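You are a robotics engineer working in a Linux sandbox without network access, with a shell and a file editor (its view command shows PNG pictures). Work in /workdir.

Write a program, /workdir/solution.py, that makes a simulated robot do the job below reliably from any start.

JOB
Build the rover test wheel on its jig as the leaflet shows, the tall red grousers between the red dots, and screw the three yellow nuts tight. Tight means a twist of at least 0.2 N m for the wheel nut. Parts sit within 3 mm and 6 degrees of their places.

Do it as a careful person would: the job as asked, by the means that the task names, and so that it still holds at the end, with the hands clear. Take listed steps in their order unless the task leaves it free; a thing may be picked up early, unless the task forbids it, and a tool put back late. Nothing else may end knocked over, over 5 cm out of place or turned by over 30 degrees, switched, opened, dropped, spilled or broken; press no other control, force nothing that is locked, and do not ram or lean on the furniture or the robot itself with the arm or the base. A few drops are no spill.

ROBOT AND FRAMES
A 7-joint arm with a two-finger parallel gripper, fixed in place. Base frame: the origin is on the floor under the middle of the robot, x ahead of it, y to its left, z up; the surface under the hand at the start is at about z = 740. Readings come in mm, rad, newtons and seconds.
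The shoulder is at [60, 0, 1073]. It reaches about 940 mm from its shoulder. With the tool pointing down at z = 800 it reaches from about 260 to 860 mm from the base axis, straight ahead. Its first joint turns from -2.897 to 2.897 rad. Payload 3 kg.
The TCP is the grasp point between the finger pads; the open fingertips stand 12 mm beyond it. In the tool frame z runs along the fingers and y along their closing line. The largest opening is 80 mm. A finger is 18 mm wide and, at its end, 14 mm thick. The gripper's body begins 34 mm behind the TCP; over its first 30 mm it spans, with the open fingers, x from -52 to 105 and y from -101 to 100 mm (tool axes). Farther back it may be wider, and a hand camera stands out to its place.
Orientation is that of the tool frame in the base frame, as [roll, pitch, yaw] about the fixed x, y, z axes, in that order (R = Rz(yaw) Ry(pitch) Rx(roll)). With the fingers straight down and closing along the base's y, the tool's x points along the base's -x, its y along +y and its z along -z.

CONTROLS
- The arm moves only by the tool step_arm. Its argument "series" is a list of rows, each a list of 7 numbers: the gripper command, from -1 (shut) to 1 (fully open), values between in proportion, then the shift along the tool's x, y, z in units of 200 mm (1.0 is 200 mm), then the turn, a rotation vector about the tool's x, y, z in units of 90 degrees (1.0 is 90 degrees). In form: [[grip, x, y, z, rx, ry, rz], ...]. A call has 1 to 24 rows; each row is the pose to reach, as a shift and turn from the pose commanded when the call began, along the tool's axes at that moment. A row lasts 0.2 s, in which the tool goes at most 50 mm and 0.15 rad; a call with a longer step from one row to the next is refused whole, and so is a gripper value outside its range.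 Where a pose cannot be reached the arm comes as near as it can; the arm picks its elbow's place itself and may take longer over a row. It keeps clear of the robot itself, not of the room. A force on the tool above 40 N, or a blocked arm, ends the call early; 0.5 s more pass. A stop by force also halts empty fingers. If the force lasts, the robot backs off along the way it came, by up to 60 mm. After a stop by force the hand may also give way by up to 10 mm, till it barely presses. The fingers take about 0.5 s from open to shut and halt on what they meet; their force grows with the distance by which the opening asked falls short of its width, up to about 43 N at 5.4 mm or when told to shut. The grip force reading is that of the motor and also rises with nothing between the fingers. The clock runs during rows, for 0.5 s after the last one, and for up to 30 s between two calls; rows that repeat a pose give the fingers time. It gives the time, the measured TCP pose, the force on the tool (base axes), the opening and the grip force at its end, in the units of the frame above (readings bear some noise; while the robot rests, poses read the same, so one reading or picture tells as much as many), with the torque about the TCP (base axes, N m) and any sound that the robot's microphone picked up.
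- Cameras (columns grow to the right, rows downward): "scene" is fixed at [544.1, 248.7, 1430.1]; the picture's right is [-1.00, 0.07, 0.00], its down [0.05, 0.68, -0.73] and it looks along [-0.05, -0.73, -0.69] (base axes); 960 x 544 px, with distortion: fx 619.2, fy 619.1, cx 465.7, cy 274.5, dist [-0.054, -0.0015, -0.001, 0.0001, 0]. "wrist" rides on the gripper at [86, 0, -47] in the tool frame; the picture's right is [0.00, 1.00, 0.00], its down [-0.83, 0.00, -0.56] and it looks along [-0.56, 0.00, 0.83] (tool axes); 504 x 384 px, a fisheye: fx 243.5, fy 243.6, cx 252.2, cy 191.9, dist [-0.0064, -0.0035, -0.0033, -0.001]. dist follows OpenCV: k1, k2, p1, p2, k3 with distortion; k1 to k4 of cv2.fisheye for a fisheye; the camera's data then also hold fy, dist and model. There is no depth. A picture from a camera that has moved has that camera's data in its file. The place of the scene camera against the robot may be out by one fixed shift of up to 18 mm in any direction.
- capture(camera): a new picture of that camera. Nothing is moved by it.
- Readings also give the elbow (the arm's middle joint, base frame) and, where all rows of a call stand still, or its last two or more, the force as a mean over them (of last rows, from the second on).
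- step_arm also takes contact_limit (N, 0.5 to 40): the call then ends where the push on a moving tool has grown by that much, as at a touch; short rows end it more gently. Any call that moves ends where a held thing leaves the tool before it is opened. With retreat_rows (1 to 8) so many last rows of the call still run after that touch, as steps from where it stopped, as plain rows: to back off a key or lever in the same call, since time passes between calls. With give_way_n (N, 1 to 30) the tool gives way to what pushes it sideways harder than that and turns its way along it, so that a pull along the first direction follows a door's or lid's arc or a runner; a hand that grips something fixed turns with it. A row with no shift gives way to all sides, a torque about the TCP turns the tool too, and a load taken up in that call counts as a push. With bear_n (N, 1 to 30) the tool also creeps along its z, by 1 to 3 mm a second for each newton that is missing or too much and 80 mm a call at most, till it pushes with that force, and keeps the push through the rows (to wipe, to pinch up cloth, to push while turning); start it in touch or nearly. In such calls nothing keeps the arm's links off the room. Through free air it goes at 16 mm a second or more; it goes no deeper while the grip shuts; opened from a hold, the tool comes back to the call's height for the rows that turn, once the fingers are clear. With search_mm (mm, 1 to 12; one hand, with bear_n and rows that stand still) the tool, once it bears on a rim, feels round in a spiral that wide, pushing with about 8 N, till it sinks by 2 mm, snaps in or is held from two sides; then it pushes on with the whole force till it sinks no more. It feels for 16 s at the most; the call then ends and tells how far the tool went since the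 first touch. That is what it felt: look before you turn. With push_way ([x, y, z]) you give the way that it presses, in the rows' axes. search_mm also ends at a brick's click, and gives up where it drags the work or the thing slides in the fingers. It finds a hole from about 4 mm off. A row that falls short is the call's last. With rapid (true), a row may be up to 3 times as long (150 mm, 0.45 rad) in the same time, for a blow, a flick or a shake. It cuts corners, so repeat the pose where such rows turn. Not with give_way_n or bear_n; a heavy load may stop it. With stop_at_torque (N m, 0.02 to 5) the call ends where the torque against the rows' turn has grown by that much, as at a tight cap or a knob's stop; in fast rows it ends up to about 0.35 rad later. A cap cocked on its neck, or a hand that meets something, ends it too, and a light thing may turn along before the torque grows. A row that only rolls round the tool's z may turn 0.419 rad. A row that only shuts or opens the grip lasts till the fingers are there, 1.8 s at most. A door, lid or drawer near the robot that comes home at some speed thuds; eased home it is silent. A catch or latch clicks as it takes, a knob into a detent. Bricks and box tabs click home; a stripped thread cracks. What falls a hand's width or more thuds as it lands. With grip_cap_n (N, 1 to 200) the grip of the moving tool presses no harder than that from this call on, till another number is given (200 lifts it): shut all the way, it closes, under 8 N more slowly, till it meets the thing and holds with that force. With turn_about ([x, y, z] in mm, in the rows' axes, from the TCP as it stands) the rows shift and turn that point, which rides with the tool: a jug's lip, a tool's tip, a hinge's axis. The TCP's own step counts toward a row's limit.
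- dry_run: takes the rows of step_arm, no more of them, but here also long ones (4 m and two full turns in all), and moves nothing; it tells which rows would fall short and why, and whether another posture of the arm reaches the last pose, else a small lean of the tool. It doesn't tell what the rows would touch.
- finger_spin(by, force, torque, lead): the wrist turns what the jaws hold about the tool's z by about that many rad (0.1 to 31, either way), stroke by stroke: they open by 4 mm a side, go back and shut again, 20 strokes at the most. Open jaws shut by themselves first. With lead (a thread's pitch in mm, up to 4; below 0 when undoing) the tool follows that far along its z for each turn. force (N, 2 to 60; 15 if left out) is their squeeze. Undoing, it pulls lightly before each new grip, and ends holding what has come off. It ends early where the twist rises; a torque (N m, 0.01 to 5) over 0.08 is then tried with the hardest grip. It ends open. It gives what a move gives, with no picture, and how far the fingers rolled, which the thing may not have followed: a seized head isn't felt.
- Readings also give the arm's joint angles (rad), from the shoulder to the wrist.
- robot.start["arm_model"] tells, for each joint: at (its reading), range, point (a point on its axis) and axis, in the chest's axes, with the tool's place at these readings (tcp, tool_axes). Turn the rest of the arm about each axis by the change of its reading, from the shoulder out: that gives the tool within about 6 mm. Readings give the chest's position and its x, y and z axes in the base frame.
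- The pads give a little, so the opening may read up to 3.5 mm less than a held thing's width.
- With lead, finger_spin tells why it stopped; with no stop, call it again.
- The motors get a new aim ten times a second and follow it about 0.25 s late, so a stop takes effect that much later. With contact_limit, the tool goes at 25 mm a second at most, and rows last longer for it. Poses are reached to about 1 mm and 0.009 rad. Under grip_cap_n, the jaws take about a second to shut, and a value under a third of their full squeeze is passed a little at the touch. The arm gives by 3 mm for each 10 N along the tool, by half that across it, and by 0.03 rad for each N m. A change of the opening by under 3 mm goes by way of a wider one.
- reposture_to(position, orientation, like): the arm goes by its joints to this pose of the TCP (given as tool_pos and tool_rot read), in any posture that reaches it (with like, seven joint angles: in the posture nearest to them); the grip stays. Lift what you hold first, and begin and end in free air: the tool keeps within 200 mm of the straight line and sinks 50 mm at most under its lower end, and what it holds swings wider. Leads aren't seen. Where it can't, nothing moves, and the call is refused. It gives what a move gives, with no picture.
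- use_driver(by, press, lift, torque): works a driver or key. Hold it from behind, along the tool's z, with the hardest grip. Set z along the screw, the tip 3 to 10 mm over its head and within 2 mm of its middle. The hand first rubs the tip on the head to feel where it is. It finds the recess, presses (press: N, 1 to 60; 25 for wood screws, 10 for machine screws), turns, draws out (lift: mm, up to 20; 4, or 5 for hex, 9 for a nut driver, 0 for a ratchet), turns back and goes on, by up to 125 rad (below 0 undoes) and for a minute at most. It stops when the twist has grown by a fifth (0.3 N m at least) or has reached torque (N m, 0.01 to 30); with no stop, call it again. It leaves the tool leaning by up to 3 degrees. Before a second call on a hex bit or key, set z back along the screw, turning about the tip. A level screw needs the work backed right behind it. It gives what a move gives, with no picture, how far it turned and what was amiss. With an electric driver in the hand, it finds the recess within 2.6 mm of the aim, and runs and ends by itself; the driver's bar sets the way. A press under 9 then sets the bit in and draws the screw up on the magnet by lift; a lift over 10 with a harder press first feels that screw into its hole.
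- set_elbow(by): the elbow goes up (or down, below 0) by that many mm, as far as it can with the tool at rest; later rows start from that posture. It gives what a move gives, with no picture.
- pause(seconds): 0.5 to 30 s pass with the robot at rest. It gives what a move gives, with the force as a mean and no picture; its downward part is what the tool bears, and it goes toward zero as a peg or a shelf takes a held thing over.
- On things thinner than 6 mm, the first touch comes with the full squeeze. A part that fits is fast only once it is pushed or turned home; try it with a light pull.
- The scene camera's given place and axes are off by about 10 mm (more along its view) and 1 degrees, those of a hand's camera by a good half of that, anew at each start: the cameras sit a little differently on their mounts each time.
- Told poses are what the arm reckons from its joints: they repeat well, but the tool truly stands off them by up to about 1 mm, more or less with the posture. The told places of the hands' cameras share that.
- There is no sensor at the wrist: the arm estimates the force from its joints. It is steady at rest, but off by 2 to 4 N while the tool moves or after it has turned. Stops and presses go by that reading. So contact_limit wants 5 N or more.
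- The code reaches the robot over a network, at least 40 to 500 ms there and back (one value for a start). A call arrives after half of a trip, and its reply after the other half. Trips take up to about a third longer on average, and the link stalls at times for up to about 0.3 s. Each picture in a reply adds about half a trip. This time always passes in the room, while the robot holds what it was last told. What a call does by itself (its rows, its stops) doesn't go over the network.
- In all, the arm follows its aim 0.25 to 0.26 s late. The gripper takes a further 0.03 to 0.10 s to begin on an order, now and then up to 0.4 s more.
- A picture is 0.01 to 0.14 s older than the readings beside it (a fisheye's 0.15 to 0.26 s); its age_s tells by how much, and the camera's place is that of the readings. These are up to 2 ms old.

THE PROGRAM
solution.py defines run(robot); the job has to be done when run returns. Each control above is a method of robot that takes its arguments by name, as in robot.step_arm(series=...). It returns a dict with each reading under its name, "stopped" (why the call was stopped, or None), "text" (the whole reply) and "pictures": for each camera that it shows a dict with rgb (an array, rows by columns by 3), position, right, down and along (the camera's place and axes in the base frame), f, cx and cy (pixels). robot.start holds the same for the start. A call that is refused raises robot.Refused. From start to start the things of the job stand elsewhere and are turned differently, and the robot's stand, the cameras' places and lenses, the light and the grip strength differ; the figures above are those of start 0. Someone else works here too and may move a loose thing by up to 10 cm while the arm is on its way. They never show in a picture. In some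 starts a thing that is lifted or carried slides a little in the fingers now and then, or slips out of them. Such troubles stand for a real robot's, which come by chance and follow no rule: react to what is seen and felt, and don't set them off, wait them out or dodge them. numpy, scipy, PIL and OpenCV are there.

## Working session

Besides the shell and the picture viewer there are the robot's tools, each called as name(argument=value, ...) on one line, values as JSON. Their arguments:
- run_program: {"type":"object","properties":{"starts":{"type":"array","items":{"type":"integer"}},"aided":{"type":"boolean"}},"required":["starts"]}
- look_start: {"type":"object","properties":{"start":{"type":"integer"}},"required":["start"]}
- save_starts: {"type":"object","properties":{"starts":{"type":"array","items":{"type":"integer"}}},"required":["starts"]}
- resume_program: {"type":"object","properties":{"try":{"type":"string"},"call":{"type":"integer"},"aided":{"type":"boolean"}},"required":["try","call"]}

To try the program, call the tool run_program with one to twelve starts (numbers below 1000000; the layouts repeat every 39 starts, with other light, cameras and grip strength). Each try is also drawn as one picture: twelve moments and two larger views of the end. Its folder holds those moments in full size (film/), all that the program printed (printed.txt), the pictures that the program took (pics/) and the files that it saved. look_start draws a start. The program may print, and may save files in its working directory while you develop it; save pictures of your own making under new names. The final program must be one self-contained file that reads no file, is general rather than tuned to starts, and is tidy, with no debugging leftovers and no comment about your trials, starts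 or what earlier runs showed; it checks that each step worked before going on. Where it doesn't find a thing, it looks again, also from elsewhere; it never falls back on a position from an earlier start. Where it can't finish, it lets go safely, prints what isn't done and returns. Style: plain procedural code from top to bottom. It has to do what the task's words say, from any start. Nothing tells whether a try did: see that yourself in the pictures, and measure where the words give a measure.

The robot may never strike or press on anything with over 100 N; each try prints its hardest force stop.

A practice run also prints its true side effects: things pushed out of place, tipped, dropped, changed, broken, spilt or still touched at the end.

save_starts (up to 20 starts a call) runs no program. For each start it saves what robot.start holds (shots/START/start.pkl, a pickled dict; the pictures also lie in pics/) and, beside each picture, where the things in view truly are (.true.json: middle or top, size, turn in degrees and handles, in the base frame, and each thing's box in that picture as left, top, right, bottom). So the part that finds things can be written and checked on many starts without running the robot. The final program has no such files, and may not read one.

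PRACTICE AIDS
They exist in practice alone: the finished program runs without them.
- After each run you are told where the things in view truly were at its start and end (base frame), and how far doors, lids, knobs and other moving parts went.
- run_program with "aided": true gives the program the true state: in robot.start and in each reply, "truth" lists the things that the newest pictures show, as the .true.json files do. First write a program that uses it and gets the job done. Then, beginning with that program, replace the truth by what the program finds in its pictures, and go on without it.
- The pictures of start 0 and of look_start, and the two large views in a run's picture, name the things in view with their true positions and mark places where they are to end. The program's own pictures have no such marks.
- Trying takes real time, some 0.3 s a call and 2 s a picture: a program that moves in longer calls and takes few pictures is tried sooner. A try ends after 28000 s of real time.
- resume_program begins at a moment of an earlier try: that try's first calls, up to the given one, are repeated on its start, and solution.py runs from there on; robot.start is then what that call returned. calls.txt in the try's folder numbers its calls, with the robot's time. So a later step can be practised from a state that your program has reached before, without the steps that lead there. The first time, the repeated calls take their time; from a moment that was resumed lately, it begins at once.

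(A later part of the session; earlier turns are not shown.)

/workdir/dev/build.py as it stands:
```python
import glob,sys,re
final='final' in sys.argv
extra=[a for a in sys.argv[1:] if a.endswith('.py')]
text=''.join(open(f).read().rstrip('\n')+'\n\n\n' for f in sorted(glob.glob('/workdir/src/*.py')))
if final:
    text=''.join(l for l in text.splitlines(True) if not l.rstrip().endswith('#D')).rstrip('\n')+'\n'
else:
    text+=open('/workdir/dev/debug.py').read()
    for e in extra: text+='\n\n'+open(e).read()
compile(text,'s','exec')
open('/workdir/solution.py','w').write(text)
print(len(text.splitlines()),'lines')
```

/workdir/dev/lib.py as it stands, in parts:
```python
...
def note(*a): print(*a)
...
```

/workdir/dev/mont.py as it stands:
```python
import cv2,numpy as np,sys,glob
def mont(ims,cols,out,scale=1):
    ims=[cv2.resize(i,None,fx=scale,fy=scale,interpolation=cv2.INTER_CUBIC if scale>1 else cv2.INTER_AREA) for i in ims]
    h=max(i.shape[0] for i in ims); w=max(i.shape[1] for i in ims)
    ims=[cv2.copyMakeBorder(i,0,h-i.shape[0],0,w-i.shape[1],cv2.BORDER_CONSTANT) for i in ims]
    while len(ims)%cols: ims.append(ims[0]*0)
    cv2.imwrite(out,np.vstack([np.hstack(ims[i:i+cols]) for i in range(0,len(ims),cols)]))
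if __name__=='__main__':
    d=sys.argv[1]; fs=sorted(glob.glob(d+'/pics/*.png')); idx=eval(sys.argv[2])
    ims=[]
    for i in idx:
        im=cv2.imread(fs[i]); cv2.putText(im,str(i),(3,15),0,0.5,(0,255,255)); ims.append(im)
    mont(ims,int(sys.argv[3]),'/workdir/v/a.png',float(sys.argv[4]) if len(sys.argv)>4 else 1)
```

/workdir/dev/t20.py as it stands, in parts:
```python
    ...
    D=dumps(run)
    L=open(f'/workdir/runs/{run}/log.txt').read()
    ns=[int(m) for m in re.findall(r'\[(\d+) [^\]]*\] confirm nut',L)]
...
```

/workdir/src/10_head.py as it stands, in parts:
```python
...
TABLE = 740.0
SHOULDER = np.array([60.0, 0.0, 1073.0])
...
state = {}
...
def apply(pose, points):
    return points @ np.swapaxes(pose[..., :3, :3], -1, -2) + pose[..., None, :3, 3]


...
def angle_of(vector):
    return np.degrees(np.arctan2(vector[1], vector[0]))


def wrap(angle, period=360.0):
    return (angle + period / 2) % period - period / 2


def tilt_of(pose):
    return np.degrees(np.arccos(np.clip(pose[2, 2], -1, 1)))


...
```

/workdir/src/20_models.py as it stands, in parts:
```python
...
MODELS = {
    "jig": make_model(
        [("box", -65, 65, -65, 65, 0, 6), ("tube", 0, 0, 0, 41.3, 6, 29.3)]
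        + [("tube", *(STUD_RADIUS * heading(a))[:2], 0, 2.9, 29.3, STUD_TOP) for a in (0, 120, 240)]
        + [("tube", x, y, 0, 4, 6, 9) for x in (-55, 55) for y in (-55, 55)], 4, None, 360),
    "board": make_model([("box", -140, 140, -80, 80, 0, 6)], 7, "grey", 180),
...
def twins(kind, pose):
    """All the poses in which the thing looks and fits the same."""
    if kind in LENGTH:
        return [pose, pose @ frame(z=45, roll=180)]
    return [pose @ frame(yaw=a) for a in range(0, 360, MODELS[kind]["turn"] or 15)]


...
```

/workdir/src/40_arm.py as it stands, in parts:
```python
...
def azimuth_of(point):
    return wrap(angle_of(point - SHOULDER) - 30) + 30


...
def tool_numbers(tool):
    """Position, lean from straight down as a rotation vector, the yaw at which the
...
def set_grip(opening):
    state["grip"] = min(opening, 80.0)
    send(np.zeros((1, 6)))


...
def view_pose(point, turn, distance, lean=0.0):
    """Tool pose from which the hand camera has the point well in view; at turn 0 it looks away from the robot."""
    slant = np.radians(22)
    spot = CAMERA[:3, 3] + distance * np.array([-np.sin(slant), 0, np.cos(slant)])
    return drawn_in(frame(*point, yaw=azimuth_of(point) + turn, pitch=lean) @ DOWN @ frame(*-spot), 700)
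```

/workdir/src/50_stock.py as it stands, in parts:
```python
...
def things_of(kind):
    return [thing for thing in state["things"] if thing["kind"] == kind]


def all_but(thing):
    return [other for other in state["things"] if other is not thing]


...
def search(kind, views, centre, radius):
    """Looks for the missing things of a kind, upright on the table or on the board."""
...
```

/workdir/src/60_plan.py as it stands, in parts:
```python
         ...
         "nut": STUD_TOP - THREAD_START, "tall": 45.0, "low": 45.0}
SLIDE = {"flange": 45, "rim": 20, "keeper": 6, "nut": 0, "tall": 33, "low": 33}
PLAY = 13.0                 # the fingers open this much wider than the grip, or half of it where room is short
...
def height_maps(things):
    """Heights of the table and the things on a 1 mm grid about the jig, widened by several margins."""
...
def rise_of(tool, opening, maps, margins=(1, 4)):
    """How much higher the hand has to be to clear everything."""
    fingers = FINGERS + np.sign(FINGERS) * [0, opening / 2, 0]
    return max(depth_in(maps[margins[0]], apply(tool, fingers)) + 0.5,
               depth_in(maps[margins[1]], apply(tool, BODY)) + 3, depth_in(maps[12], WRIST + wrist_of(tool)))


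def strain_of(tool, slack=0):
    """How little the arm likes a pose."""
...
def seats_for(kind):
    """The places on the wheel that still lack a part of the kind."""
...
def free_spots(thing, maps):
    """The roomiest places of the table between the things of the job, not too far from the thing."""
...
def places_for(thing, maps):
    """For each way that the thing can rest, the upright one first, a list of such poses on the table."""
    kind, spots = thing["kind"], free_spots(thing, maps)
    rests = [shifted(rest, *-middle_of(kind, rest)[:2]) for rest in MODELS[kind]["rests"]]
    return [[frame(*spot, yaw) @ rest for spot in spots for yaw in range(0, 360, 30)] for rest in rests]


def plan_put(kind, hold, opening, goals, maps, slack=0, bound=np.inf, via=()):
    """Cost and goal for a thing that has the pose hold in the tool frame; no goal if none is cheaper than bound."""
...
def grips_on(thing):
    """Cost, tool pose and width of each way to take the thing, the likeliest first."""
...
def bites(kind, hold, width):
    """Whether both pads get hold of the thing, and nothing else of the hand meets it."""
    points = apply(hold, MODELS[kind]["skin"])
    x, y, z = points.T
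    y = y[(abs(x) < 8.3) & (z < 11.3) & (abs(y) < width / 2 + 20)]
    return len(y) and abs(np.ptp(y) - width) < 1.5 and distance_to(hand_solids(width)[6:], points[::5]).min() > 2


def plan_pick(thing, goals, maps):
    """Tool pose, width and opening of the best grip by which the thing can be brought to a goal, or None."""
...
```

```bash
cd /workdir/dev && cat > t23.py <<'E'
from lib import *
import lib
lib.can_reach=lambda *a:True
L=pickle.load(open('layouts.pkl','rb'))
def setup(n):
    things=L[n]
    state.update(things=things,aim=view_pose(things[0]['pose'][:3,3],0,300),held=None)
    feet = np.vstack([apply(thing["pose"], MODELS[thing["kind"]]["hull"]) for thing in state["things"]])
    state["ground"] = cv2.convexHull(feet[feet[:, 2] < TABLE + 10, :2].astype(np.float32))
for n in (8,13,36):
    setup(n)
    t=things_of('flange')[0]; maps=height_maps(all_but(t))
    for c,tool,w in grips_on(t)[:4]:
        hold=inv(tool)@t['pose']
        print(n,'%.1f'%c,np.degrees(np.arcsin(tool[2,0])).round(),rise_of(tool,w+13,maps).round(1),bites('flange',hold,w),[(round(strain_of(s@inv(hold)),1),round(rise_of(s@inv(hold),w+13,maps),1)) for s in twins('flange',seats_for('flange')[0])])
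for n in (0,7,12,24):
    setup(n)
    for k in ('flange','rim'): things_of(k)[0].update(pose=seats_for(k)[0],placed=True)
    t=things_of('low')[0]; maps=height_maps(all_but(t))
    P=places_for(t,maps)
    print(n,[ (s.round(), round(norm((s-SHOULDER)[:2]))) for s in free_spots(t,maps)])
    for g in P[1][:6]:
        t['pose']=g; p=plan_pick(t,P[0],maps)
        if p:
            hold=inv(p[0])@g; c,goal=plan_put('low',hold,p[2],P[0],maps); T=goal@inv(hold)
            print('     put lean',np.degrees(np.arcsin(T[2,0])).round(),'z',T[2,3].round(),'dir',wrap(angle_of(T[:,2])-azimuth_of(T[:3,3])).round(),'tw',tool_numbers(T)[7].round())
E
python3 t23.py
```

```text
8 2.0 -20.0 63.2 True [(np.float64(2.0), np.float64(66.9)), (np.float64(2.0), np.float64(64.7)), (np.float64(6.3), np.float64(66.9))]
8 2.1 -20.0 63.2 True [(np.float64(2.0), np.float64(66.1)), (np.float64(2.0), np.float64(66.9)), (np.float64(5.1), np.float64(66.1))]
8 2.4 -20.0 -6.3 True [(np.float64(2.0), np.float64(48.4)), (np.float64(2.0), np.float64(48.4)), (np.float64(7.4), np.float64(48.4))]
8 2.5 -25.0 71.6 True [(np.float64(2.5), np.float64(63.1)), (np.float64(2.5), np.float64(63.1)), (np.float64(7.3), np.float64(63.1))]
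13 2.4 -20.0 67.3 True [(np.float64(2.0), np.float64(48.4)), (np.float64(2.0), np.float64(50.3)), (np.float64(7.2), np.float64(48.4))]
13 2.5 -25.0 76.7 True [(np.float64(2.5), np.float64(49.5)), (np.float64(2.5), np.float64(51.3)), (np.float64(8.2), np.float64(49.5))]
13 2.5 -25.0 3.5 True [(np.float64(2.5), np.float64(65.1)), (np.float64(2.5), np.float64(63.1)), (np.float64(7.3), np.float64(63.1))]
13 2.5 -25.0 74.2 True [(np.float64(2.5), np.float64(65.1)), (np.float64(2.5), np.float64(63.1)), (np.float64(7.0), np.float64(63.1))]
36 2.0 -20.0 -6.3 True [(np.float64(2.0), np.float64(66.1)), (np.float64(2.0), np.float64(66.1)), (np.float64(6.5), np.float64(66.1))]
36 2.0 -20.0 61.2 True [(np.float64(2.0), np.float64(66.9)), (np.float64(2.0), np.float64(66.9)), (np.float64(7.1), np.float64(66.9))]
36 2.2 -20.0 -8.1 True [(np.float64(2.0), np.float64(63.0)), (np.float64(2.0), np.float64(63.0)), (np.float64(5.8), np.float64(63.8))]
36 2.2 -20.0 63.2 True [(np.float64(2.0), np.float64(48.4)), (np.float64(2.0), np.float64(50.3)), (np.float64(6.0), np.float64(48.4))]
0 [(array([ 473., -200.,  740.]), 459), (array([ 413., -290.,  740.]), 457), (array([ 443., -260.,  740.]), 463)]
plan low [ 473.28 -200.36  743.48] yaw 0.0 tilt 90.0 q 0.00 cost 18.3 [ 26.  38.  45.  46. 366.]
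     put lean -45.0 z 784.0 dir 108.0 tw 76.0
plan low [ 473.28 -200.36  743.48] yaw 30.0 tilt 90.0 q 0.00 cost 19.4 [ 26.  38. -25. -91. 334.]
     put lean 65.0 z 777.0 dir -164.0 tw -36.0
plan low [ 473.28 -200.36  743.48] yaw 60.0 tilt 90.0 q 0.00 cost 20.1 [ 26.  38. -25. 129. 490.]
     put lean 65.0 z 777.0 dir -146.0 tw -23.0
plan low [ 473.28 -200.36  743.48] yaw 90.0 tilt 90.0 q 0.00 cost 16.7 [ 26.  38.  50. -29. 579.]
     put lean -40.0 z 784.0 dir 96.0 tw 64.0
plan low [ 473.28 -200.36  743.48] yaw 120.0 tilt 90.0 q 0.00 cost 16.8 [ 26.  38.  50.  -7. 527.]
     put lean -40.0 z 784.0 dir 96.0 tw 64.0
plan low [ 473.28 -200.36  743.48] yaw 150.0 tilt 90.0 q 0.00 cost 16.8 [ 26.  38.  50.  17. 450.]
     put lean -40.0 z 784.0 dir 96.0 tw 64.0
7 [(array([459., 250., 740.]), 470), (array([459., 280., 740.]), 487), (array([459., 310., 740.]), 505)]
plan low [458.68 249.58 743.48] yaw 0.0 tilt 90.0 q 0.00 cost 16.9 [ 26.  38.  45.  -4. 519.]
     put lean -45.0 z 784.0 dir 110.0 tw 77.0
plan low [458.68 249.58 743.48] yaw 30.0 tilt 90.0 q 0.00 cost 16.9 [ 26.  38.  45.  21. 445.]
     put lean -45.0 z 784.0 dir 110.0 tw 77.0
plan low [458.68 249.58 743.48] yaw 60.0 tilt 90.0 q 0.00 cost 18.4 [ 26.  38.  45.  49. 371.]
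     put lean -45.0 z 784.0 dir 110.0 tw 77.0
plan low [458.68 249.58 743.48] yaw 90.0 tilt 90.0 q 0.00 cost 19.3 [ 26.  38. -25. -88. 342.]
     put lean 65.0 z 777.0 dir -132.0 tw -13.0
plan low [458.68 249.58 743.48] yaw 120.0 tilt 90.0 q 0.00 cost 19.9 [ 26.  38. -25. -51. 334.]
     put lean 65.0 z 777.0 dir -132.0 tw -13.0
plan low [458.68 249.58 743.48] yaw 150.0 tilt 90.0 q 0.00 cost 17.8 [ 26.  38.  45. -27. 570.]
     put lean -45.0 z 784.0 dir 95.0 tw 64.0
12 [(array([498., 239., 740.]), 499), (array([468., 239., 740.]), 473), (array([468., 269., 740.]), 489)]
plan low [498.01 239.44 743.48] yaw 0.0 tilt 90.0 q 0.00 cost 17.7 [ 26.  38. -25.  25. 397.]
     put lean 65.0 z 777.0 dir -83.0 tw 27.0
plan low [498.01 239.44 743.48] yaw 30.0 tilt 90.0 q 0.00 cost 17.3 [ 26.  38. -25.  55. 441.]
     put lean 65.0 z 777.0 dir -83.0 tw 27.0
plan low [498.01 239.44 743.48] yaw 60.0 tilt 90.0 q 0.00 cost 18.3 [ 26.  38.  45.  54. 389.]
     put lean -45.0 z 784.0 dir 84.0 tw 52.0
plan low [498.01 239.44 743.48] yaw 90.0 tilt 90.0 q 0.00 cost 19.5 [ 26.  38. -25. -83. 366.]
     put lean 65.0 z 777.0 dir -74.0 tw 36.0
plan low [498.01 239.44 743.48] yaw 120.0 tilt 90.0 q 0.00 cost 19.9 [ 26.  38. -25. -46. 359.]
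     put lean 65.0 z 777.0 dir -74.0 tw 36.0
plan low [498.01 239.44 743.48] yaw 150.0 tilt 90.0 q 0.00 cost 19.4 [ 26.  38. -25.  -9. 368.]
     put lean 65.0 z 777.0 dir -74.0 tw 36.0
24 [(array([564.,  89., 740.]), 512), (array([534.,  89., 740.]), 482), (array([564., 119., 740.]), 518)]
plan low [564.14  89.01 743.48] yaw 0.0 tilt 90.0 q 0.00 cost 16.8 [ 26.  38.  50.  14. 514.]
     put lean -40.0 z 784.0 dir 132.0 tw 93.0
plan low [564.14  89.01 743.48] yaw 30.0 tilt 90.0 q 0.00 cost 17.0 [ 26.  38.  50.  41. 430.]
     put lean -40.0 z 784.0 dir 132.0 tw 93.0
plan low [564.14  89.01 743.48] yaw 60.0 tilt 90.0 q 0.00 cost 18.5 [ 26.  38. -25. -97. 386.]
     put lean 65.0 z 777.0 dir -110.0 tw 5.0
plan low [564.14  89.01 743.48] yaw 90.0 tilt 90.0 q 0.00 cost 19.3 [ 26.  38. -25. -60. 371.]
     put lean 65.0 z 777.0 dir -110.0 tw 5.0
plan low [564.14  89.01 743.48] yaw 120.0 tilt 90.0 q 0.00 cost 19.2 [ 26.  38. -25. -23. 374.]
     put lean 65.0 z 777.0 dir -110.0 tw 5.0
plan low [564.14  89.01 743.48] yaw 150.0 tilt 90.0 q 0.00 cost 17.9 [ 26.  38.  45. -10. 574.]
     put lean -45.0 z 784.0 dir 120.0 tw 84.0
```

```bash
cd /workdir && sed -i 's/SLIDE = {"flange": 45/SLIDE = {"flange": 50/' src/60_plan.py && cat > dev/x_drop.py <<'E'
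_move = move
_budget = dict(tall=1, low=2, nut=1)
def move(*w, **o):
    h = state['held']
    if h and o.get('stride') == 35 and len(w) > 6 and _budget.get(h['kind'], 0) > 0 and h['pose'][2, 3] > 744 and tilt_of(h['pose']) < 5:
        _budget[h['kind']] -= 1
        rng = np.random.default_rng(int(abs(h['pose'][0, 3] * 1000)))
        k = rng.integers(3, len(w) - 1)
        _move(*w[:k], stride=35, turn=0.148)
        note('PRACTICE DROP', h['kind'], k, len(w))
        set_grip(state['width'] + 20)
        set_grip(0)
        return False
    return _move(*w, **o)
E
python3 dev/build.py dev/x_drop.py
```

```text
1501 lines
```

run_program(starts=[3,4,6,7,9,11], aided=true)

```text
start 3: the program ran to its end; ended at 1443 s after 818 calls; force stops 2, the hardest at 40 N; side effects: none; picture: runs/022_start3/film.png
truly, at the start (base frame, mm): hub flange middle [-2.0, 481.0, 752.0], turned -156.0 degrees; slotted rim middle [-208.0, 538.0, 765.0], turned -161.0 degrees; tall grouser middle [180.0, 595.0, 768.0], turned 84.0 degrees; low grouser middle [127.0, 594.0, 768.0], turned 84.0 degrees; low grouser middle [231.0, 584.0, 768.0], turned 84.0 degrees; tall grouser middle [238.0, 656.0, 768.0], turned 84.0 degrees; low grouser middle [134.0, 661.0, 768.0], turned 84.0 degrees; low grouser middle [186.0, 656.0, 768.0], turned 84.0 degrees; tall grouser middle [141.0, 733.0, 768.0], turned 84.0 degrees; low grouser middle [192.0, 723.0, 768.0], turned 84.0 degrees; low grouser middle [244.0, 718.0, 768.0], turned 84.0 degrees; keeper disc middle [-268.0, 698.0, 748.0], turned 78.0 degrees; wheel nut middle [98.0, 529.0, 759.0], turned 30.0 degrees; wheel nut middle [161.0, 505.0, 759.0], turned 9.0 degrees; wheel nut middle [227.0,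 514.0, 759.0], turned 174.0 degrees; parts board middle [183.0, 623.0, 748.0], turned -6.0 degrees
truly, at the end (base frame, mm): slotted rim middle [-15.0, 637.0, 803.0], turned 120.0 degrees; tall grouser middle [-15.0, 705.0, 805.0], turned 90.0 degrees; low grouser middle [-55.0, 684.0, 805.0], turned 130.0 degrees; low grouser middle [-36.0, 579.0, 805.0], turned -110.0 degrees; tall grouser middle [43.0, 604.0, 805.0], turned -30.0 degrees; low grouser middle [-76.0, 647.0, 805.0], turned 170.0 degrees; low grouser middle [46.0, 648.0, 805.0], turned 10.0 degrees; tall grouser middle [-74.0, 603.0, 805.0], turned -150.0 degrees; low grouser middle [24.0, 684.0, 805.0], turned 50.0 degrees; low grouser middle [6.0, 579.0, 805.0], turned -70.0 degrees; keeper disc middle [-15.0, 637.0, 836.0], turned 0.0 degrees; wheel nut middle [-15.0, 669.0, 845.0], turned 7.0 degrees; wheel nut middle [-42.0, 621.0, 845.0], turned -36.0 degrees; wheel nut middle [13.0, 621.0, 845.0], turned 28.0 degrees; parts board middle [183.0, 624.0, 748.0], turned -6.0 degrees; wheel leaflet middle [49.0, 910.0, 873.0], turned 5.0 degrees

start 4: the program ran to its end; ended at 3412 s after 1343 calls; force stops 2, the hardest at 46 N; side effects: none; picture: runs/022_start4/film.png
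truly, at the start (base frame, mm): hub flange middle [782.0, 136.0, 752.0], turned -71.0 degrees; slotted rim middle [458.0, 164.0, 765.0], turned -96.0 degrees; tall grouser middle [511.0, -93.0, 768.0], turned 0.0 degrees; low grouser middle [506.0, -41.0, 768.0], turned 0.0 degrees; low grouser middle [506.0, -145.0, 768.0], turned 0.0 degrees; tall grouser middle [579.0, -145.0, 768.0], turned 0.0 degrees; low grouser middle [573.0, -41.0, 768.0], turned 0.0 degrees; low grouser middle [573.0, -93.0, 768.0], turned 0.0 degrees; tall grouser middle [645.0, -40.0, 768.0], turned 0.0 degrees; low grouser middle [640.0, -92.0, 768.0], turned 0.0 degrees; low grouser middle [640.0, -144.0, 768.0], turned 0.0 degrees; keeper disc middle [628.0, 322.0, 748.0], turned 82.0 degrees; wheel nut middle [435.0, -39.0, 759.0], turned 90.0 degrees; wheel nut middle [454.0, -83.0, 759.0], turned 129.0 degrees; wheel nut middle [436.0, -149.0, 759.0], turned 90.0 degrees; parts board middle [540.0, -93.0, 748.0], turned -90.0 degrees
truly, at the end (base frame, mm): slotted rim middle [637.0, 115.0, 803.0], turned -89.0 degrees; tall grouser middle [704.0, 117.0, 805.0], turned 1.0 degrees; low grouser middle [649.0, 55.0, 805.0], turned -79.0 degrees; low grouser middle [580.0, 93.0, 805.0], turned -160.0 degrees; tall grouser middle [605.0, 56.0, 805.0], turned -119.0 degrees; low grouser middle [685.0, 77.0, 805.0], turned -39.0 degrees; low grouser middle [579.0, 135.0, 805.0], turned 162.0 degrees; tall grouser middle [602.0, 173.0, 805.0], turned 121.0 degrees; low grouser middle [647.0, 177.0, 805.0], turned 82.0 degrees; keeper disc middle [638.0, 115.0, 836.0], turned 30.0 degrees; wheel nut middle [669.0, 115.0, 845.0], turned 93.0 degrees; wheel nut middle [621.0, 88.0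, 845.0], turned -177.0 degrees; wheel nut middle [492.0, 228.0, 751.0], turned -24.0 degrees; parts board middle [540.0, -93.0, 748.0], turned -90.0 degrees; wheel leaflet middle [945.0, 99.0, 873.0], turned -90.0 degrees; sample tin middle [640.0, -255.0, 757.0], turned -94.0 degrees
Not done: wheel nut

start 6: the program ran to its end; ended at 3433 s after 1778 calls; force stops 10, the hardest at 46 N; side effects: none; picture: runs/022_start6/film.png
truly, at the start (base frame, mm): hub flange middle [776.0, 65.0, 752.0], turned 101.0 degrees; slotted rim middle [469.0, 41.0, 765.0], turned 120.0 degrees; tall grouser middle [515.0, -160.0, 768.0], turned 1.0 degrees; low grouser middle [509.0, -108.0, 768.0], turned 1.0 degrees; low grouser middle [510.0, -212.0, 768.0], turned 1.0 degrees; tall grouser middle [583.0, -211.0, 768.0], turned 1.0 degrees; low grouser middle [576.0, -107.0, 768.0], turned 1.0 degrees; low grouser middle [577.0, -159.0, 768.0], turned 1.0 degrees; tall grouser middle [649.0, -106.0, 768.0], turned 1.0 degrees; low grouser middle [644.0, -158.0, 768.0], turned 1.0 degrees; low grouser middle [644.0, -210.0, 768.0], turned 1.0 degrees; keeper disc middle [716.0, 247.0, 748.0], turned 24.0 degrees; wheel nut middle [438.0, -106.0, 759.0], turned 91.0 degrees; wheel nut middle [439.0, -161.0, 759.0], turned 91.0 degrees; wheel nut middle [440.0, -216.0, 759.0], turned 91.0 degrees; parts board middle [544.0, -160.0, 748.0], turned -89.0 degrees
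truly, at the end (base frame, mm): slotted rim middle [638.0, 65.0, 803.0], turned 30.0 degrees; tall grouser middle [604.0, 123.0, 805.0], turned 120.0 degrees; low grouser middle [649.0, 125.0, 805.0], turned 79.0 degrees; low grouser middle [580.0, 45.0, 805.0], turned -161.0 degrees; tall grouser middle [603.0, 7.0, 805.0], turned -120.0 degrees; low grouser middle [685.0, 104.0, 805.0], turned 40.0 degrees; low grouser middle [648.0, 3.0, 805.0], turned -80.0 degrees; tall grouser middle [705.0, 64.0, 805.0], turned 0.0 degrees; low grouser middle [685.0, 24.0, 805.0], turned -41.0 degrees; low grouser middle [580.0, 86.0, 805.0], turned 159.0 degrees; keeper disc middle [638.0, 65.0, 836.0], turned -90.0 degrees; wheel nut middle [669.0, 65.0, 845.0], turned -157.0 degrees; wheel nut middle [621.0, 38.0, 845.0], turned 159.0 degrees; wheel nut middle [673.0, 273.0, 751.0], turned 82.0 degrees; parts board middle [544.0, -159.0, 748.0], turned -89.0 degrees; wheel leaflet middle [950.0, 39.0, 873.0], turned -90.0 degrees
Not done: wheel nut

start 7: the program ran to its end; ended at 1456 s after 756 calls; force stops 0; side effects: none; picture: runs/022_start7/film.png
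truly, at the start (base frame, mm): hub flange middle [750.0, 268.0, 752.0], turned 142.0 degrees; slotted rim middle [479.0, 347.0, 765.0], turned 163.0 degrees; tall grouser middle [570.0, 26.0, 768.0], turned -11.0 degrees; low grouser middle [575.0, 78.0, 768.0], turned -11.0 degrees; low grouser middle [555.0, -24.0, 768.0], turned -11.0 degrees; tall grouser middle [626.0, -37.0, 768.0], turned -11.0 degrees; low grouser middle [640.0, 66.0, 768.0], turned -11.0 degrees; low grouser middle [630.0, 15.0, 768.0], turned -11.0 degrees; tall grouser middle [712.0, 52.0, 768.0], turned -11.0 degrees; low grouser middle [696.0, 2.0, 768.0], turned -11.0 degrees; low grouser middle [686.0, -49.0, 768.0], turned -11.0 degrees; keeper disc middle [743.0, 426.0, 748.0], turned -101.0 degrees; wheel nut middle [506.0, 95.0, 759.0], turned 79.0 degrees; wheel nut middle [478.0, 34.0, 759.0], turned -28.0 degrees; wheel nut middle [485.0, -13.0, 759.0], turned 79.0 degrees
truly, at the end (base frame, mm): slotted rim middle [637.0, 215.0, 803.0], turned -89.0 degrees; tall grouser middle [603.0, 272.0, 805.0], turned 121.0 degrees; low grouser middle [649.0, 154.0, 805.0], turned -79.0 degrees; tall grouser middle [605.0, 156.0, 805.0], turned -119.0 degrees; low grouser middle [683.0, 255.0, 805.0], turned 41.0 degrees; low grouser middle [579.0, 234.0, 805.0], turned 161.0 degrees; tall grouser middle [704.0, 215.0, 805.0], turned 1.0 degrees; low grouser middle [684.0, 176.0, 805.0], turned -39.0 degrees; low grouser middle [579.0, 192.0, 805.0], turned -160.0 degrees; keeper disc middle [637.0, 214.0, 836.0], turned -90.0 degrees; wheel nut middle [669.0, 215.0, 845.0], turned 172.0 degrees; wheel nut middle [621.0, 243.0, 845.0], turned -142.0 degrees; wheel nut middle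 [621.0, 187.0, 845.0], turned -8.0 degrees; parts board middle [598.0, 21.0, 748.0], turned -101.0 degrees; wheel leaflet middle [944.0, 304.0, 873.0], turned -88.0 degrees; sample tin middle [640.0, -155.0, 757.0], turned -94.0 degrees

start 9: the program ran to its end; ended at 2003 s after 1963 calls; force stops 0; side effects: none; picture: runs/022_start9/film.png
truly, at the start (base frame, mm): hub flange middle [549.0, 618.0, 752.0], turned 49.0 degrees; slotted rim middle [199.0, 503.0, 765.0], turned 29.0 degrees; tall grouser middle [579.0, 358.0, 768.0], turned 38.0 degrees; low grouser middle [543.0, 396.0, 768.0], turned 38.0 degrees; low grouser middle [607.0, 313.0, 768.0], turned 38.0 degrees; tall grouser middle [664.0, 357.0, 768.0], turned 38.0 degrees; low grouser middle [596.0, 436.0, 768.0], turned 38.0 degrees; low grouser middle [628.0, 395.0, 768.0], turned 38.0 degrees; tall grouser middle [654.0, 481.0, 768.0], turned 38.0 degrees; low grouser middle [681.0, 436.0, 768.0], turned 38.0 degrees; low grouser middle [713.0, 395.0, 768.0], turned 38.0 degrees; keeper disc middle [276.0, 681.0, 748.0], turned -16.0 degrees; wheel nut middle [489.0, 364.0, 759.0], turned 154.0 degrees; wheel nut middle [519.0, 311.0, 759.0], turned 128.0 degrees; wheel nut middle [552.0, 268.0, 759.0], turned 128.0 degrees; sample tin middle [641.0, 210.0, 757.0], turned -38.0 degrees
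truly, at the end (base frame, mm): slotted rim middle [439.0, 532.0, 803.0], turned -165.0 degrees; tall grouser middle [374.0, 549.0, 805.0], turned 165.0 degrees; low grouser middle [404.0, 582.0, 805.0], turned 126.0 degrees; low grouser middle [500.0, 537.0, 805.0], turned 5.0 degrees; tall grouser middle [456.0, 467.0, 805.0], turned -75.0 degrees; low grouser middle [445.0, 594.0, 805.0], turned 85.0 degrees; low grouser middle [383.0, 505.0, 805.0], turned -155.0 degrees; tall grouser middle [487.0, 579.0, 805.0], turned 45.0 degrees; low grouser middle [489.0, 496.0, 805.0], turned -35.0 degrees; low grouser middle [413.0, 475.0, 805.0], turned -115.0 degrees; keeper disc middle [439.0, 533.0, 836.0], turned -165.0 degrees; wheel nut middle [462.0, 554.0, 845.0], turned -35.0 degrees; wheel nut middle [409.0, 540.0, 845.0], turned -117.0 degrees; wheel nut middle [448.0, 501.0, 845.0], turned 37.0 degrees; parts board middle [601.0, 377.0, 748.0], turned -52.0 degrees; wheel leaflet middle [653.0, 745.0, 873.0], turned -45.0 degrees

start 11: the program ran to its end; ended at 1503 s after 851 calls; force stops 0; side effects: none; picture: runs/022_start11/film.png
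truly, at the start (base frame, mm): hub flange middle [602.0, 204.0, 752.0], turned 177.0 degrees; slotted rim middle [466.0, 293.0, 765.0], turned -158.0 degrees; tall grouser middle [587.0, -143.0, 768.0], turned -10.0 degrees; low grouser middle [591.0, -91.0, 768.0], turned -10.0 degrees; low grouser middle [573.0, -193.0, 768.0], turned -10.0 degrees; tall grouser middle [645.0, -205.0, 768.0], turned -10.0 degrees; low grouser middle [657.0, -102.0, 768.0], turned -10.0 degrees; low grouser middle [648.0, -153.0, 768.0], turned -10.0 degrees; tall grouser middle [728.0, -114.0, 768.0], turned -10.0 degrees; low grouser middle [714.0, -164.0, 768.0], turned -10.0 degrees; low grouser middle [705.0, -216.0, 768.0], turned -10.0 degrees; keeper disc middle [747.0, 224.0, 748.0], turned -165.0 degrees; wheel nut middle [521.0, -76.0, 759.0], turned 80.0 degrees; wheel nut middle [517.0, -145.0, 759.0], turned -112.0 degrees; wheel nut middle [503.0, -184.0, 759.0], turned 80.0 degrees; sample tin middle [552.0, -305.0, 757.0], turned -83.0 degrees
truly, at the end (base frame, mm): slotted rim middle [638.0, 65.0, 803.0], turned -90.0 degrees; tall grouser middle [605.0, 124.0, 805.0], turned 116.0 degrees; low grouser middle [648.0, 126.0, 805.0], turned 80.0 degrees; low grouser middle [685.0, 26.0, 805.0], turned -38.0 degrees; tall grouser middle [605.0, 7.0, 805.0], turned -120.0 degrees; low grouser middle [580.0, 87.0, 805.0], turned 160.0 degrees; low grouser middle [649.0, 5.0, 805.0], turned -80.0 degrees; tall grouser middle [705.0, 66.0, 805.0], turned 0.0 degrees; low grouser middle [685.0, 105.0, 805.0], turned 40.0 degrees; low grouser middle [580.0, 44.0, 805.0], turned -161.0 degrees; keeper disc middle [637.0, 66.0, 836.0], turned -90.0 degrees; wheel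 nut middle [669.0, 65.0, 845.0], turned -119.0 degrees; wheel nut middle [621.0, 93.0, 845.0], turned -85.0 degrees; wheel nut middle [621.0, 37.0, 845.0], turned -138.0 degrees; parts board middle [616.0, -148.0, 748.0], turned -100.0 degrees; wheel leaflet middle [941.0, 58.0, 873.0], turned -90.0 degrees
```

```bash
cd /workdir && cat > dev/S.py <<'E'
"""S.py run [from to]: one line per go"""
import sys,re
run=sys.argv[1]; a=int(sys.argv[2]) if len(sys.argv)>2 else 0; b=int(sys.argv[3]) if len(sys.argv)>3 else 10**9
out=[];cur=None
def r1(s): return re.sub(r'\s+',' ',re.sub(r'-?\d+\.\d*',lambda m:'%.0f'%float(m.group()),s)).replace('[ ','[').replace(' ]',']')
for l in open(f'/workdir/runs/{run}/log.txt',errors='ignore'):
    m=re.match(r'\[(\d+) ([\d.]+) \d+\] (.*)',l)
    if not m: continue
    n=int(m[1]); s=m[3].strip()
    if not a<=n<=b: continue
    if s.startswith('=====') or cur is None:
        k=re.search(r"'(\w+) (\[.*?\]).*tilt ([\d.]+)",s)
        cur=['%d %s'%(n,'%s%s t%s'%(k[1],r1(k[2]),r1(k[3])) if k else '-')]; out.append(cur)
    def add(x):
        if cur[-1]!=x: cur.append(x)
    if s.startswith('plan'): add('P'+r1(s.split('cost')[1]).replace(' inf None','-')+' '*(len(cur)%2))
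    elif s.startswith('confirm'):
        q=float(re.search(r' q ([\d.]+)',s)[1]); last=float(re.search(r'q [\d.]+ \[(.*?)\]',s)[1].split()[-1])
        if min(q,last)<.4: add('conf%.2f/%.2f'%(q,last))
    elif s.startswith('hold'):
        qs=re.findall(r'(\*?)(\d\.\d\d) (\[.*?\])',s)
        if not qs[0][0] or float(qs[0][1])<.4: add('hold '+' '.join(x+q+(r1(d) if x else '') for x,q,d in qs))
    elif s.startswith('at grip'):
        v=[float(x) for x in re.findall(r'-?\d+\.\d*',s)]
        if max(map(abs,v))>1.9: add('!'+r1(s))
    elif s.startswith('seated'):
        h=float(re.search(r'-> (-?[\d.]+)',s)[1]); q=float(re.search(r'home ([\d.]+)',s)[1]); add('seat%.2f/%.1f'%(q,h) if h>1.2 or q<.4 else 'ok')
    elif s.startswith(('LOST','BLOCKED','PRACTICE','DRAG')): add(s.split()[0])
    elif s.startswith('leads'): add('leads'+str(re.findall(r'q ([\d.]+)',s)[:1])[2:-2])
    elif s.startswith('close'): k=re.search(r'(\[.*?\]).*tilt ([\d.]+) q ([\d.]+) pitch (.*)',s); add('close%s t%s p%s q%s'%(r1(k[1]),r1(k[2]),k[4],k[3]))
    elif s.startswith('TRUE'):
        k=re.search(r'TRUE (\w+ \w+) (\[.*?\]).*tilt (\d+) in tool \[(.*)\]',s)
        if max(abs(float(x)) for x in k[4].split())>60 and float(k[2][1:-1].split(',')[2])<790 and 'tin' not in k[1] and 'leaf' not in k[1] and 'board' not in k[1]: add('T:%s%s t%s'%(k[1][:4],r1(k[2]).replace(',',''),k[3]))
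    elif s.startswith('.'):
        for key,tag in (('passed its limit','FORCE'),('left the tool','SLIP'),('reach','REACH'),('short','SHORT'),('blocked','ARMBLOCK'),('sank','sank')):
            if key in s: add(tag+(str(n) if tag in('FORCE','SLIP','ARMBLOCK') else ''))
plain=0
for c in out:
    if len(c)==3 and c[2]=='ok' and '-v' not in sys.argv: plain+=1; continue
    print(re.sub(' +',' ',' '.join(c))[:420])
print('plain',plain)
E
for s in 3 7 11; do echo == $s; python3 dev/S.py 022_start$s; done
```

```text
== 3
== 7
== 11Traceback (most recent call last):
  File "/workdir/dev/S.py", line 33, in <module>
    if max(abs(float(x)) for x in k[4].split())>60 and float(k[2][1:-1].split(',')[2])<790 and 'tin' not in k[1] and 'leaf' not in k[1] and 'board' not in k[1]: add('T:%s%s t%s'%(k[1][:4],r1(k[2]).replace(',',''),k[3]))
                                  ~^^^
TypeError: 'NoneType' object is not subscriptable
Traceback (most recent call last):
  File "/workdir/dev/S.py", line 33, in <module>
    if max(abs(float(x)) for x in k[4].split())>60 and float(k[2][1:-1].split(',')[2])<790 and 'tin' not in k[1] and 'leaf' not in k[1] and 'board' not in k[1]: add('T:%s%s t%s'%(k[1][:4],r1(k[2]).replace(',',''),k[3]))
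                                  ~^^^
TypeError: 'NoneType' object is not subscriptable
Traceback (most recent call last):
  File "/workdir/dev/S.py", line 33, in <module>
    if max(abs(float(x)) for x in k[4].split())>60 and float(k[2][1:-1].split(',')[2])<790 and 'tin' not in k[1] and 'leaf' not in k[1] and 'board' not in k[1]: add('T:%s%s t%s'%(k[1][:4],r1(k[2]).replace(',',''),k[3]))
                                  ~^^^
TypeError: 'NoneType' object is not subscriptable
```

```bash
cd /workdir && sed -i 's/        if max(abs(float(x)) for x in k\[4\]/        if k and max(abs(float(x)) for x in k[4]/' dev/S.py; for s in 3 7 11; do echo == $s $(tail -1 runs/022_start$s/log.txt | cut -c1-22); python3 dev/S.py 022_start$s; done
```

```text
== 3 [671 1442.6 1574]
0 - T:hub [-2 481 752] t0 T:slot[-208 538 765] t0 T:tall[180 595 768] t0 T:low [127 594 768] t0 T:low [231 584 768] t0 T:tall[238 656 768] t0 T:low [134 661 768] t0 T:low [186 656 768] t0 T:tall[141 733 768] t0 T:low [192 723 768] t0 T:low [244 718 768] t0 T:keep[-268 698 748] t0 T:whee[98 529 759] t0 T:whee[161 505 759] t0 T:whee[227 514 759] t0
22 flange[-3 481 752] t0 P 2 [28 40 0 -32 410] SLIP31 LOST T:hub [-2 479 752] t0 leads0.85 close[-2 479 751] t0 p0 q0.88
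51 flange[-2 479 751] t0 P 2 [28 40 0 29 409] T:hub [-14 637 782] t0 ok
69 -
69 rim[-208 539 766] t0 P -0 [17 30 0 35 571] T:slot[-203 462 765] t0 conf0.48/0.04 LOST leads0.84 close[-203 462 765] t0 p-0 q0.81
115 -
115 tall[142 733 768] t0 P -0 [3 16 0 -47 658] PRACTICE LOST T:tall[29 722 762] t0 leads0.42 close[29 721 762] t0 p0 q0.46
167 tall[180 594 768] t0 P 0 [3 16 0 -42 529] seat0.56/1.4
203 -
203 low[134 661 768] t0 P 6 [26 38 -0 -138 582] PRACTICE LOST T:low [69 788 744] t90 leads0.62 close[70 787 744] t92 p10 q0.62
235 low[70 787 744] t92 P- P- P 8 [26 38 0 -41 694] conf0.37/0.39 hold *0.37[-1 -0 -1 1] 0.36 0.45
250 low[-195 547 744] t90 P- P 18 [26 38 -25 -78 460] T:low [-195 550 744] t90 FORCE257 hold *0.36[-1 -0 0 -0] 0.36 0.42
265 low[127 594 768] t0 P 5 [26 38 -0 42 516] T:low [-195 547 762] t0 SLIP274 PRACTICE LOST T:low [111 672 750] t90 leads0.52 close[111 672 749] t90 p9 q0.66
296 low[111 672 749] t90 P- P- P- P- P- P- P -0 [3 16 0 -43 595] seat0.36/0.1
316 low[111 672 749] t90 P- P- P 13 [26 38 20 -71 648] !at grip [1 0 -2 0 -0 -0] hold 0.37 *0.45[0 -0 -3 1] 0.43
331 low[-45 457 744] t90 P- P 20 [26 38 -25 -26 334] T:low [-46 456 744] t90 FORCE338
345 low[-45 457 763] t180 P 0 [3 16 0 119 380] T:low [-45 457 762] t180 ok
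420 low[244 716 768] t0 P 1 [3 16 0 -40 667] 
434 low[-45 457 763] t0 P 1 [3 16 0 58 387] T:low [-45 457 762] t0 SLIP443 LOST T:low [-23 502 753] t90 leads0.61 close[-23 502 753] t91 p-89 q0.65
463 low[-23 502 753] t91 P 18 [3 16 45 70 374] sank ok
483 -
505 -
505 nut[97 529 759] t0 P -0 [25 38 0 -134 453] PRACTICE LOST T:whee[150 565 757] t68 leads0.72 close[150 565 757] t70 p70 q0.64
669 -
plain 10
== 7 [657 1456.2 1587]
0 - T:hub [750 268 752] t0 T:slot[479 347 765] t0 T:tall[570 26 768] t0 T:low [575 78 768] t0 T:low [555 -24 768] t0 T:tall[626 -37 768] t0 T:low [640 66 768] t0 T:low [630 15 768] t0 T:tall[712 52 768] t0 T:low [696 2 768] t0 T:low [686 -49 768] t0 T:keep[743 426 748] t0 T:whee[506 95 759] t0 T:whee[478 34 759] t0 T:whee[485 -13 759] t0
22 flange[749 266 751] t0 P 2 [28 40 -0 -77 659] T:hub [637 214 782] t0 ok
40 -
40 rim[480 345 765] t0 P -0 [17 30 0 -107 505] T:slot[433 269 765] t0 conf0.43/0.03 LOST leads0.72 close[433 268 765] t0 p-0 q0.70
67 rim[433 268 765] t0 P -0 [17 30 0 -35 388] sank ok
89 -
89 tall[712 52 768] t0 P 0 [3 16 0 -64 576] PRACTICE LOST T:tall[764 197 743] t90 leads0.52 close[764 196 743] t92 p4 q0.49
122 tall[764 196 743] t92 P- P- P 8 [38 50 0 -32 673] SLIP134 LOST T:tall[564 451 743] t90 leads0.56 close[566 449 742] t91 p6 q0.49
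156 tall[566 449 742] t91 P- P 17 [38 50 50 23 651]
173 tall[571 25 768] t0 P 0 [3 16 0 -61 435] T:tall[548 421 762] t0 ok
192 tall[547 424 762] t180 P -0 [3 16 0 -59 568] seat0.36/-0.7
229 -
229 low[640 65 768] t0 P 5 [26 38 0 29 502] PRACTICE LOST T:low [652 116 762] t0 leads0.49 close[652 115 762] t0 p-0 q0.50
260 low[652 115 762] t0 P 7 [26 38 0 65 521] 
267 low[649 110 762] t1 P 8 [26 38 -10 78 537] hold *0.25[0 0 0 0] 0.28 0.36 BLOCKED hold *0.25[0 0 -0 -0] 0.26 0.33 BLOCKED hold *0.28[0 -0 -0 1] 0.29 0.34 BLOCKED hold *0.30[1 -0 -0 0] 0.29 0.34 BLOCKED PRACTICE LOST T:low [424 323 744] t90 leads0.58 close[424 322 743] t90 p7 q0.57
328 low[424 322 743] t90 P- P 17 [26 38 45 3 514]
345 low[575 77 767] t0 P 5 [26 38 0 25 439] T:low [431 331 762] t180 ok
459 -
477 -
477 nut[506 93 758] t0 P -0 [25 38 0 0 379] PRACTICE LOST T:whee[596 115 753] t180 leads0.51 close[596 114 752] t180 p0 q0.54
508 nut[596 114 752] t180 P- P- P- P 17 [25 38 -35 41 466] conf0.41/0.36
523 nut[457 244 752] t90 P 12 [25 38 -25 22 363] T:whee[458 252 752] t90 ok
575 nut[478 32 759] t0 P -0 [25 38 0 -7 345] hold 0.55 *0.67[-1 -0 3 2] 0.67 sank ok
627 nut[485 -14 759] t0 P -0 [25 38 -0 -31 351] sank ok
655 -
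plain 7
== 11 [719 1502.3 1488]
0 - T:hub [602 204 752] t0 T:slot[466 293 765] t0 T:tall[587 -143 768] t0 T:low [591 -91 768] t0 T:low [573 -193 768] t0 T:tall[645 -205 768] t0 T:low [657 -102 768] t0 T:low [648 -153 768] t0 T:tall[728 -114 768] t0 T:low [714 -164 768] t0 T:low [705 -216 768] t0 T:keep[747 224 748] t0 T:whee[521 -76 759] t0 T:whee[517 -145 759] t0 T:whee[503 -184 759] t0 leads0.02 leads0.59 close[502 -184 758] t6 p5 q0.46
51 flange[602 203 751] t0 P 2 [28 40 0 -101 501] T:hub [637 65 782] t0 ok
70 -
89 -
89 tall[729 -113 767] t0 P 0 [3 16 0 -47 600] PRACTICE LOST T:tall[618 -36 762] t0 leads0.43 close[618 -36 762] t1 p-1 q0.48
121 tall[618 -36 762] t1 P 3 [3 16 -15 65 495] seat0.30/-0.9
176 -
176 low[591 -91 767] t0 P 5 [26 38 0 39 457] PRACTICE LOST T:low [620 -43 762] t0 leads0.41 close[620 -43 762] t0 p-0 q0.48
226 low[657 -102 767] t0 P 1 [3 16 0 -45 534] PRACTICE LOST T:low [506 67 753] t90 leads0.35 close[507 68 757] t91 p-89 q0.34 close[581 40 761] t96 p-83 q0.14
267 low[507 68 757] t91 P 14 [3 16 -40 -114 327] conf0.21/0.22 LOST leads0.27 close[504 64 753] t90 p-89 q0.33
289 low[504 64 753] t90 P 15 [3 16 25 72 331] conf0.35/0.24 LOST leads0.32 close[507 68 762] t89 p-80 q0.35
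314 low[507 68 762] t89 P- P- P- P 7 [45 58 -10 -3 356] conf0.20/0.20 LOST leads0.32 close[504 64 753] t90 p-89 q0.31
336 low[504 64 753] t90 P 14 [3 16 25 72 331] conf0.17/0.17 LOST leads0.31 close[504 63 756] t91 p-30 q0.32
361 low[504 63 756] t91 P- P- P 10 [45 58 0 -6 372] conf0.34/0.25 LOST T:low [534 71 744] t90 leads0.57 close[534 71 743] t90 p9 q0.53
389 low[534 71 743] t90 P- P 19 [26 38 50 59 362]
406 low[517 215 762] t0 P -0 [3 16 0 106 417] T:low [517 215 762] t0 sank ok
482 low[706 -215 767] t0 P 5 [26 38 0 -128 598] conf0.42/0.37
497 low[517 215 762] t0 P 5 [26 38 0 -103 425] T:low [519 215 762] t0 ok
516 -
535 -
535 nut[521 -75 753] t0 P -0 [25 38 0 126 392] conf0.32/0.33 conf0.31/0.24 hold 0.13 *0.60[1 -0 -4 1] 0.70 ok
586 nut[517 -145 753] t0 P -0 [25 38 0 -0 404] conf0.35/0.35 conf0.24/0.18 LOST leads0.58 close[516 -145 758] t6 p5 q0.51
611 nut[516 -145 758] t6 P 0 [25 38 5 -92 423] conf0.39/0.35 sank ok
663 nut[502 -184 758] t6 P 0 [25 38 -0 -54 404] conf0.34/0.35 conf0.38/0.40 hold 0.48 *0.59[0 0 -1 -5] 0.60 ok
717 -
plain 8
```

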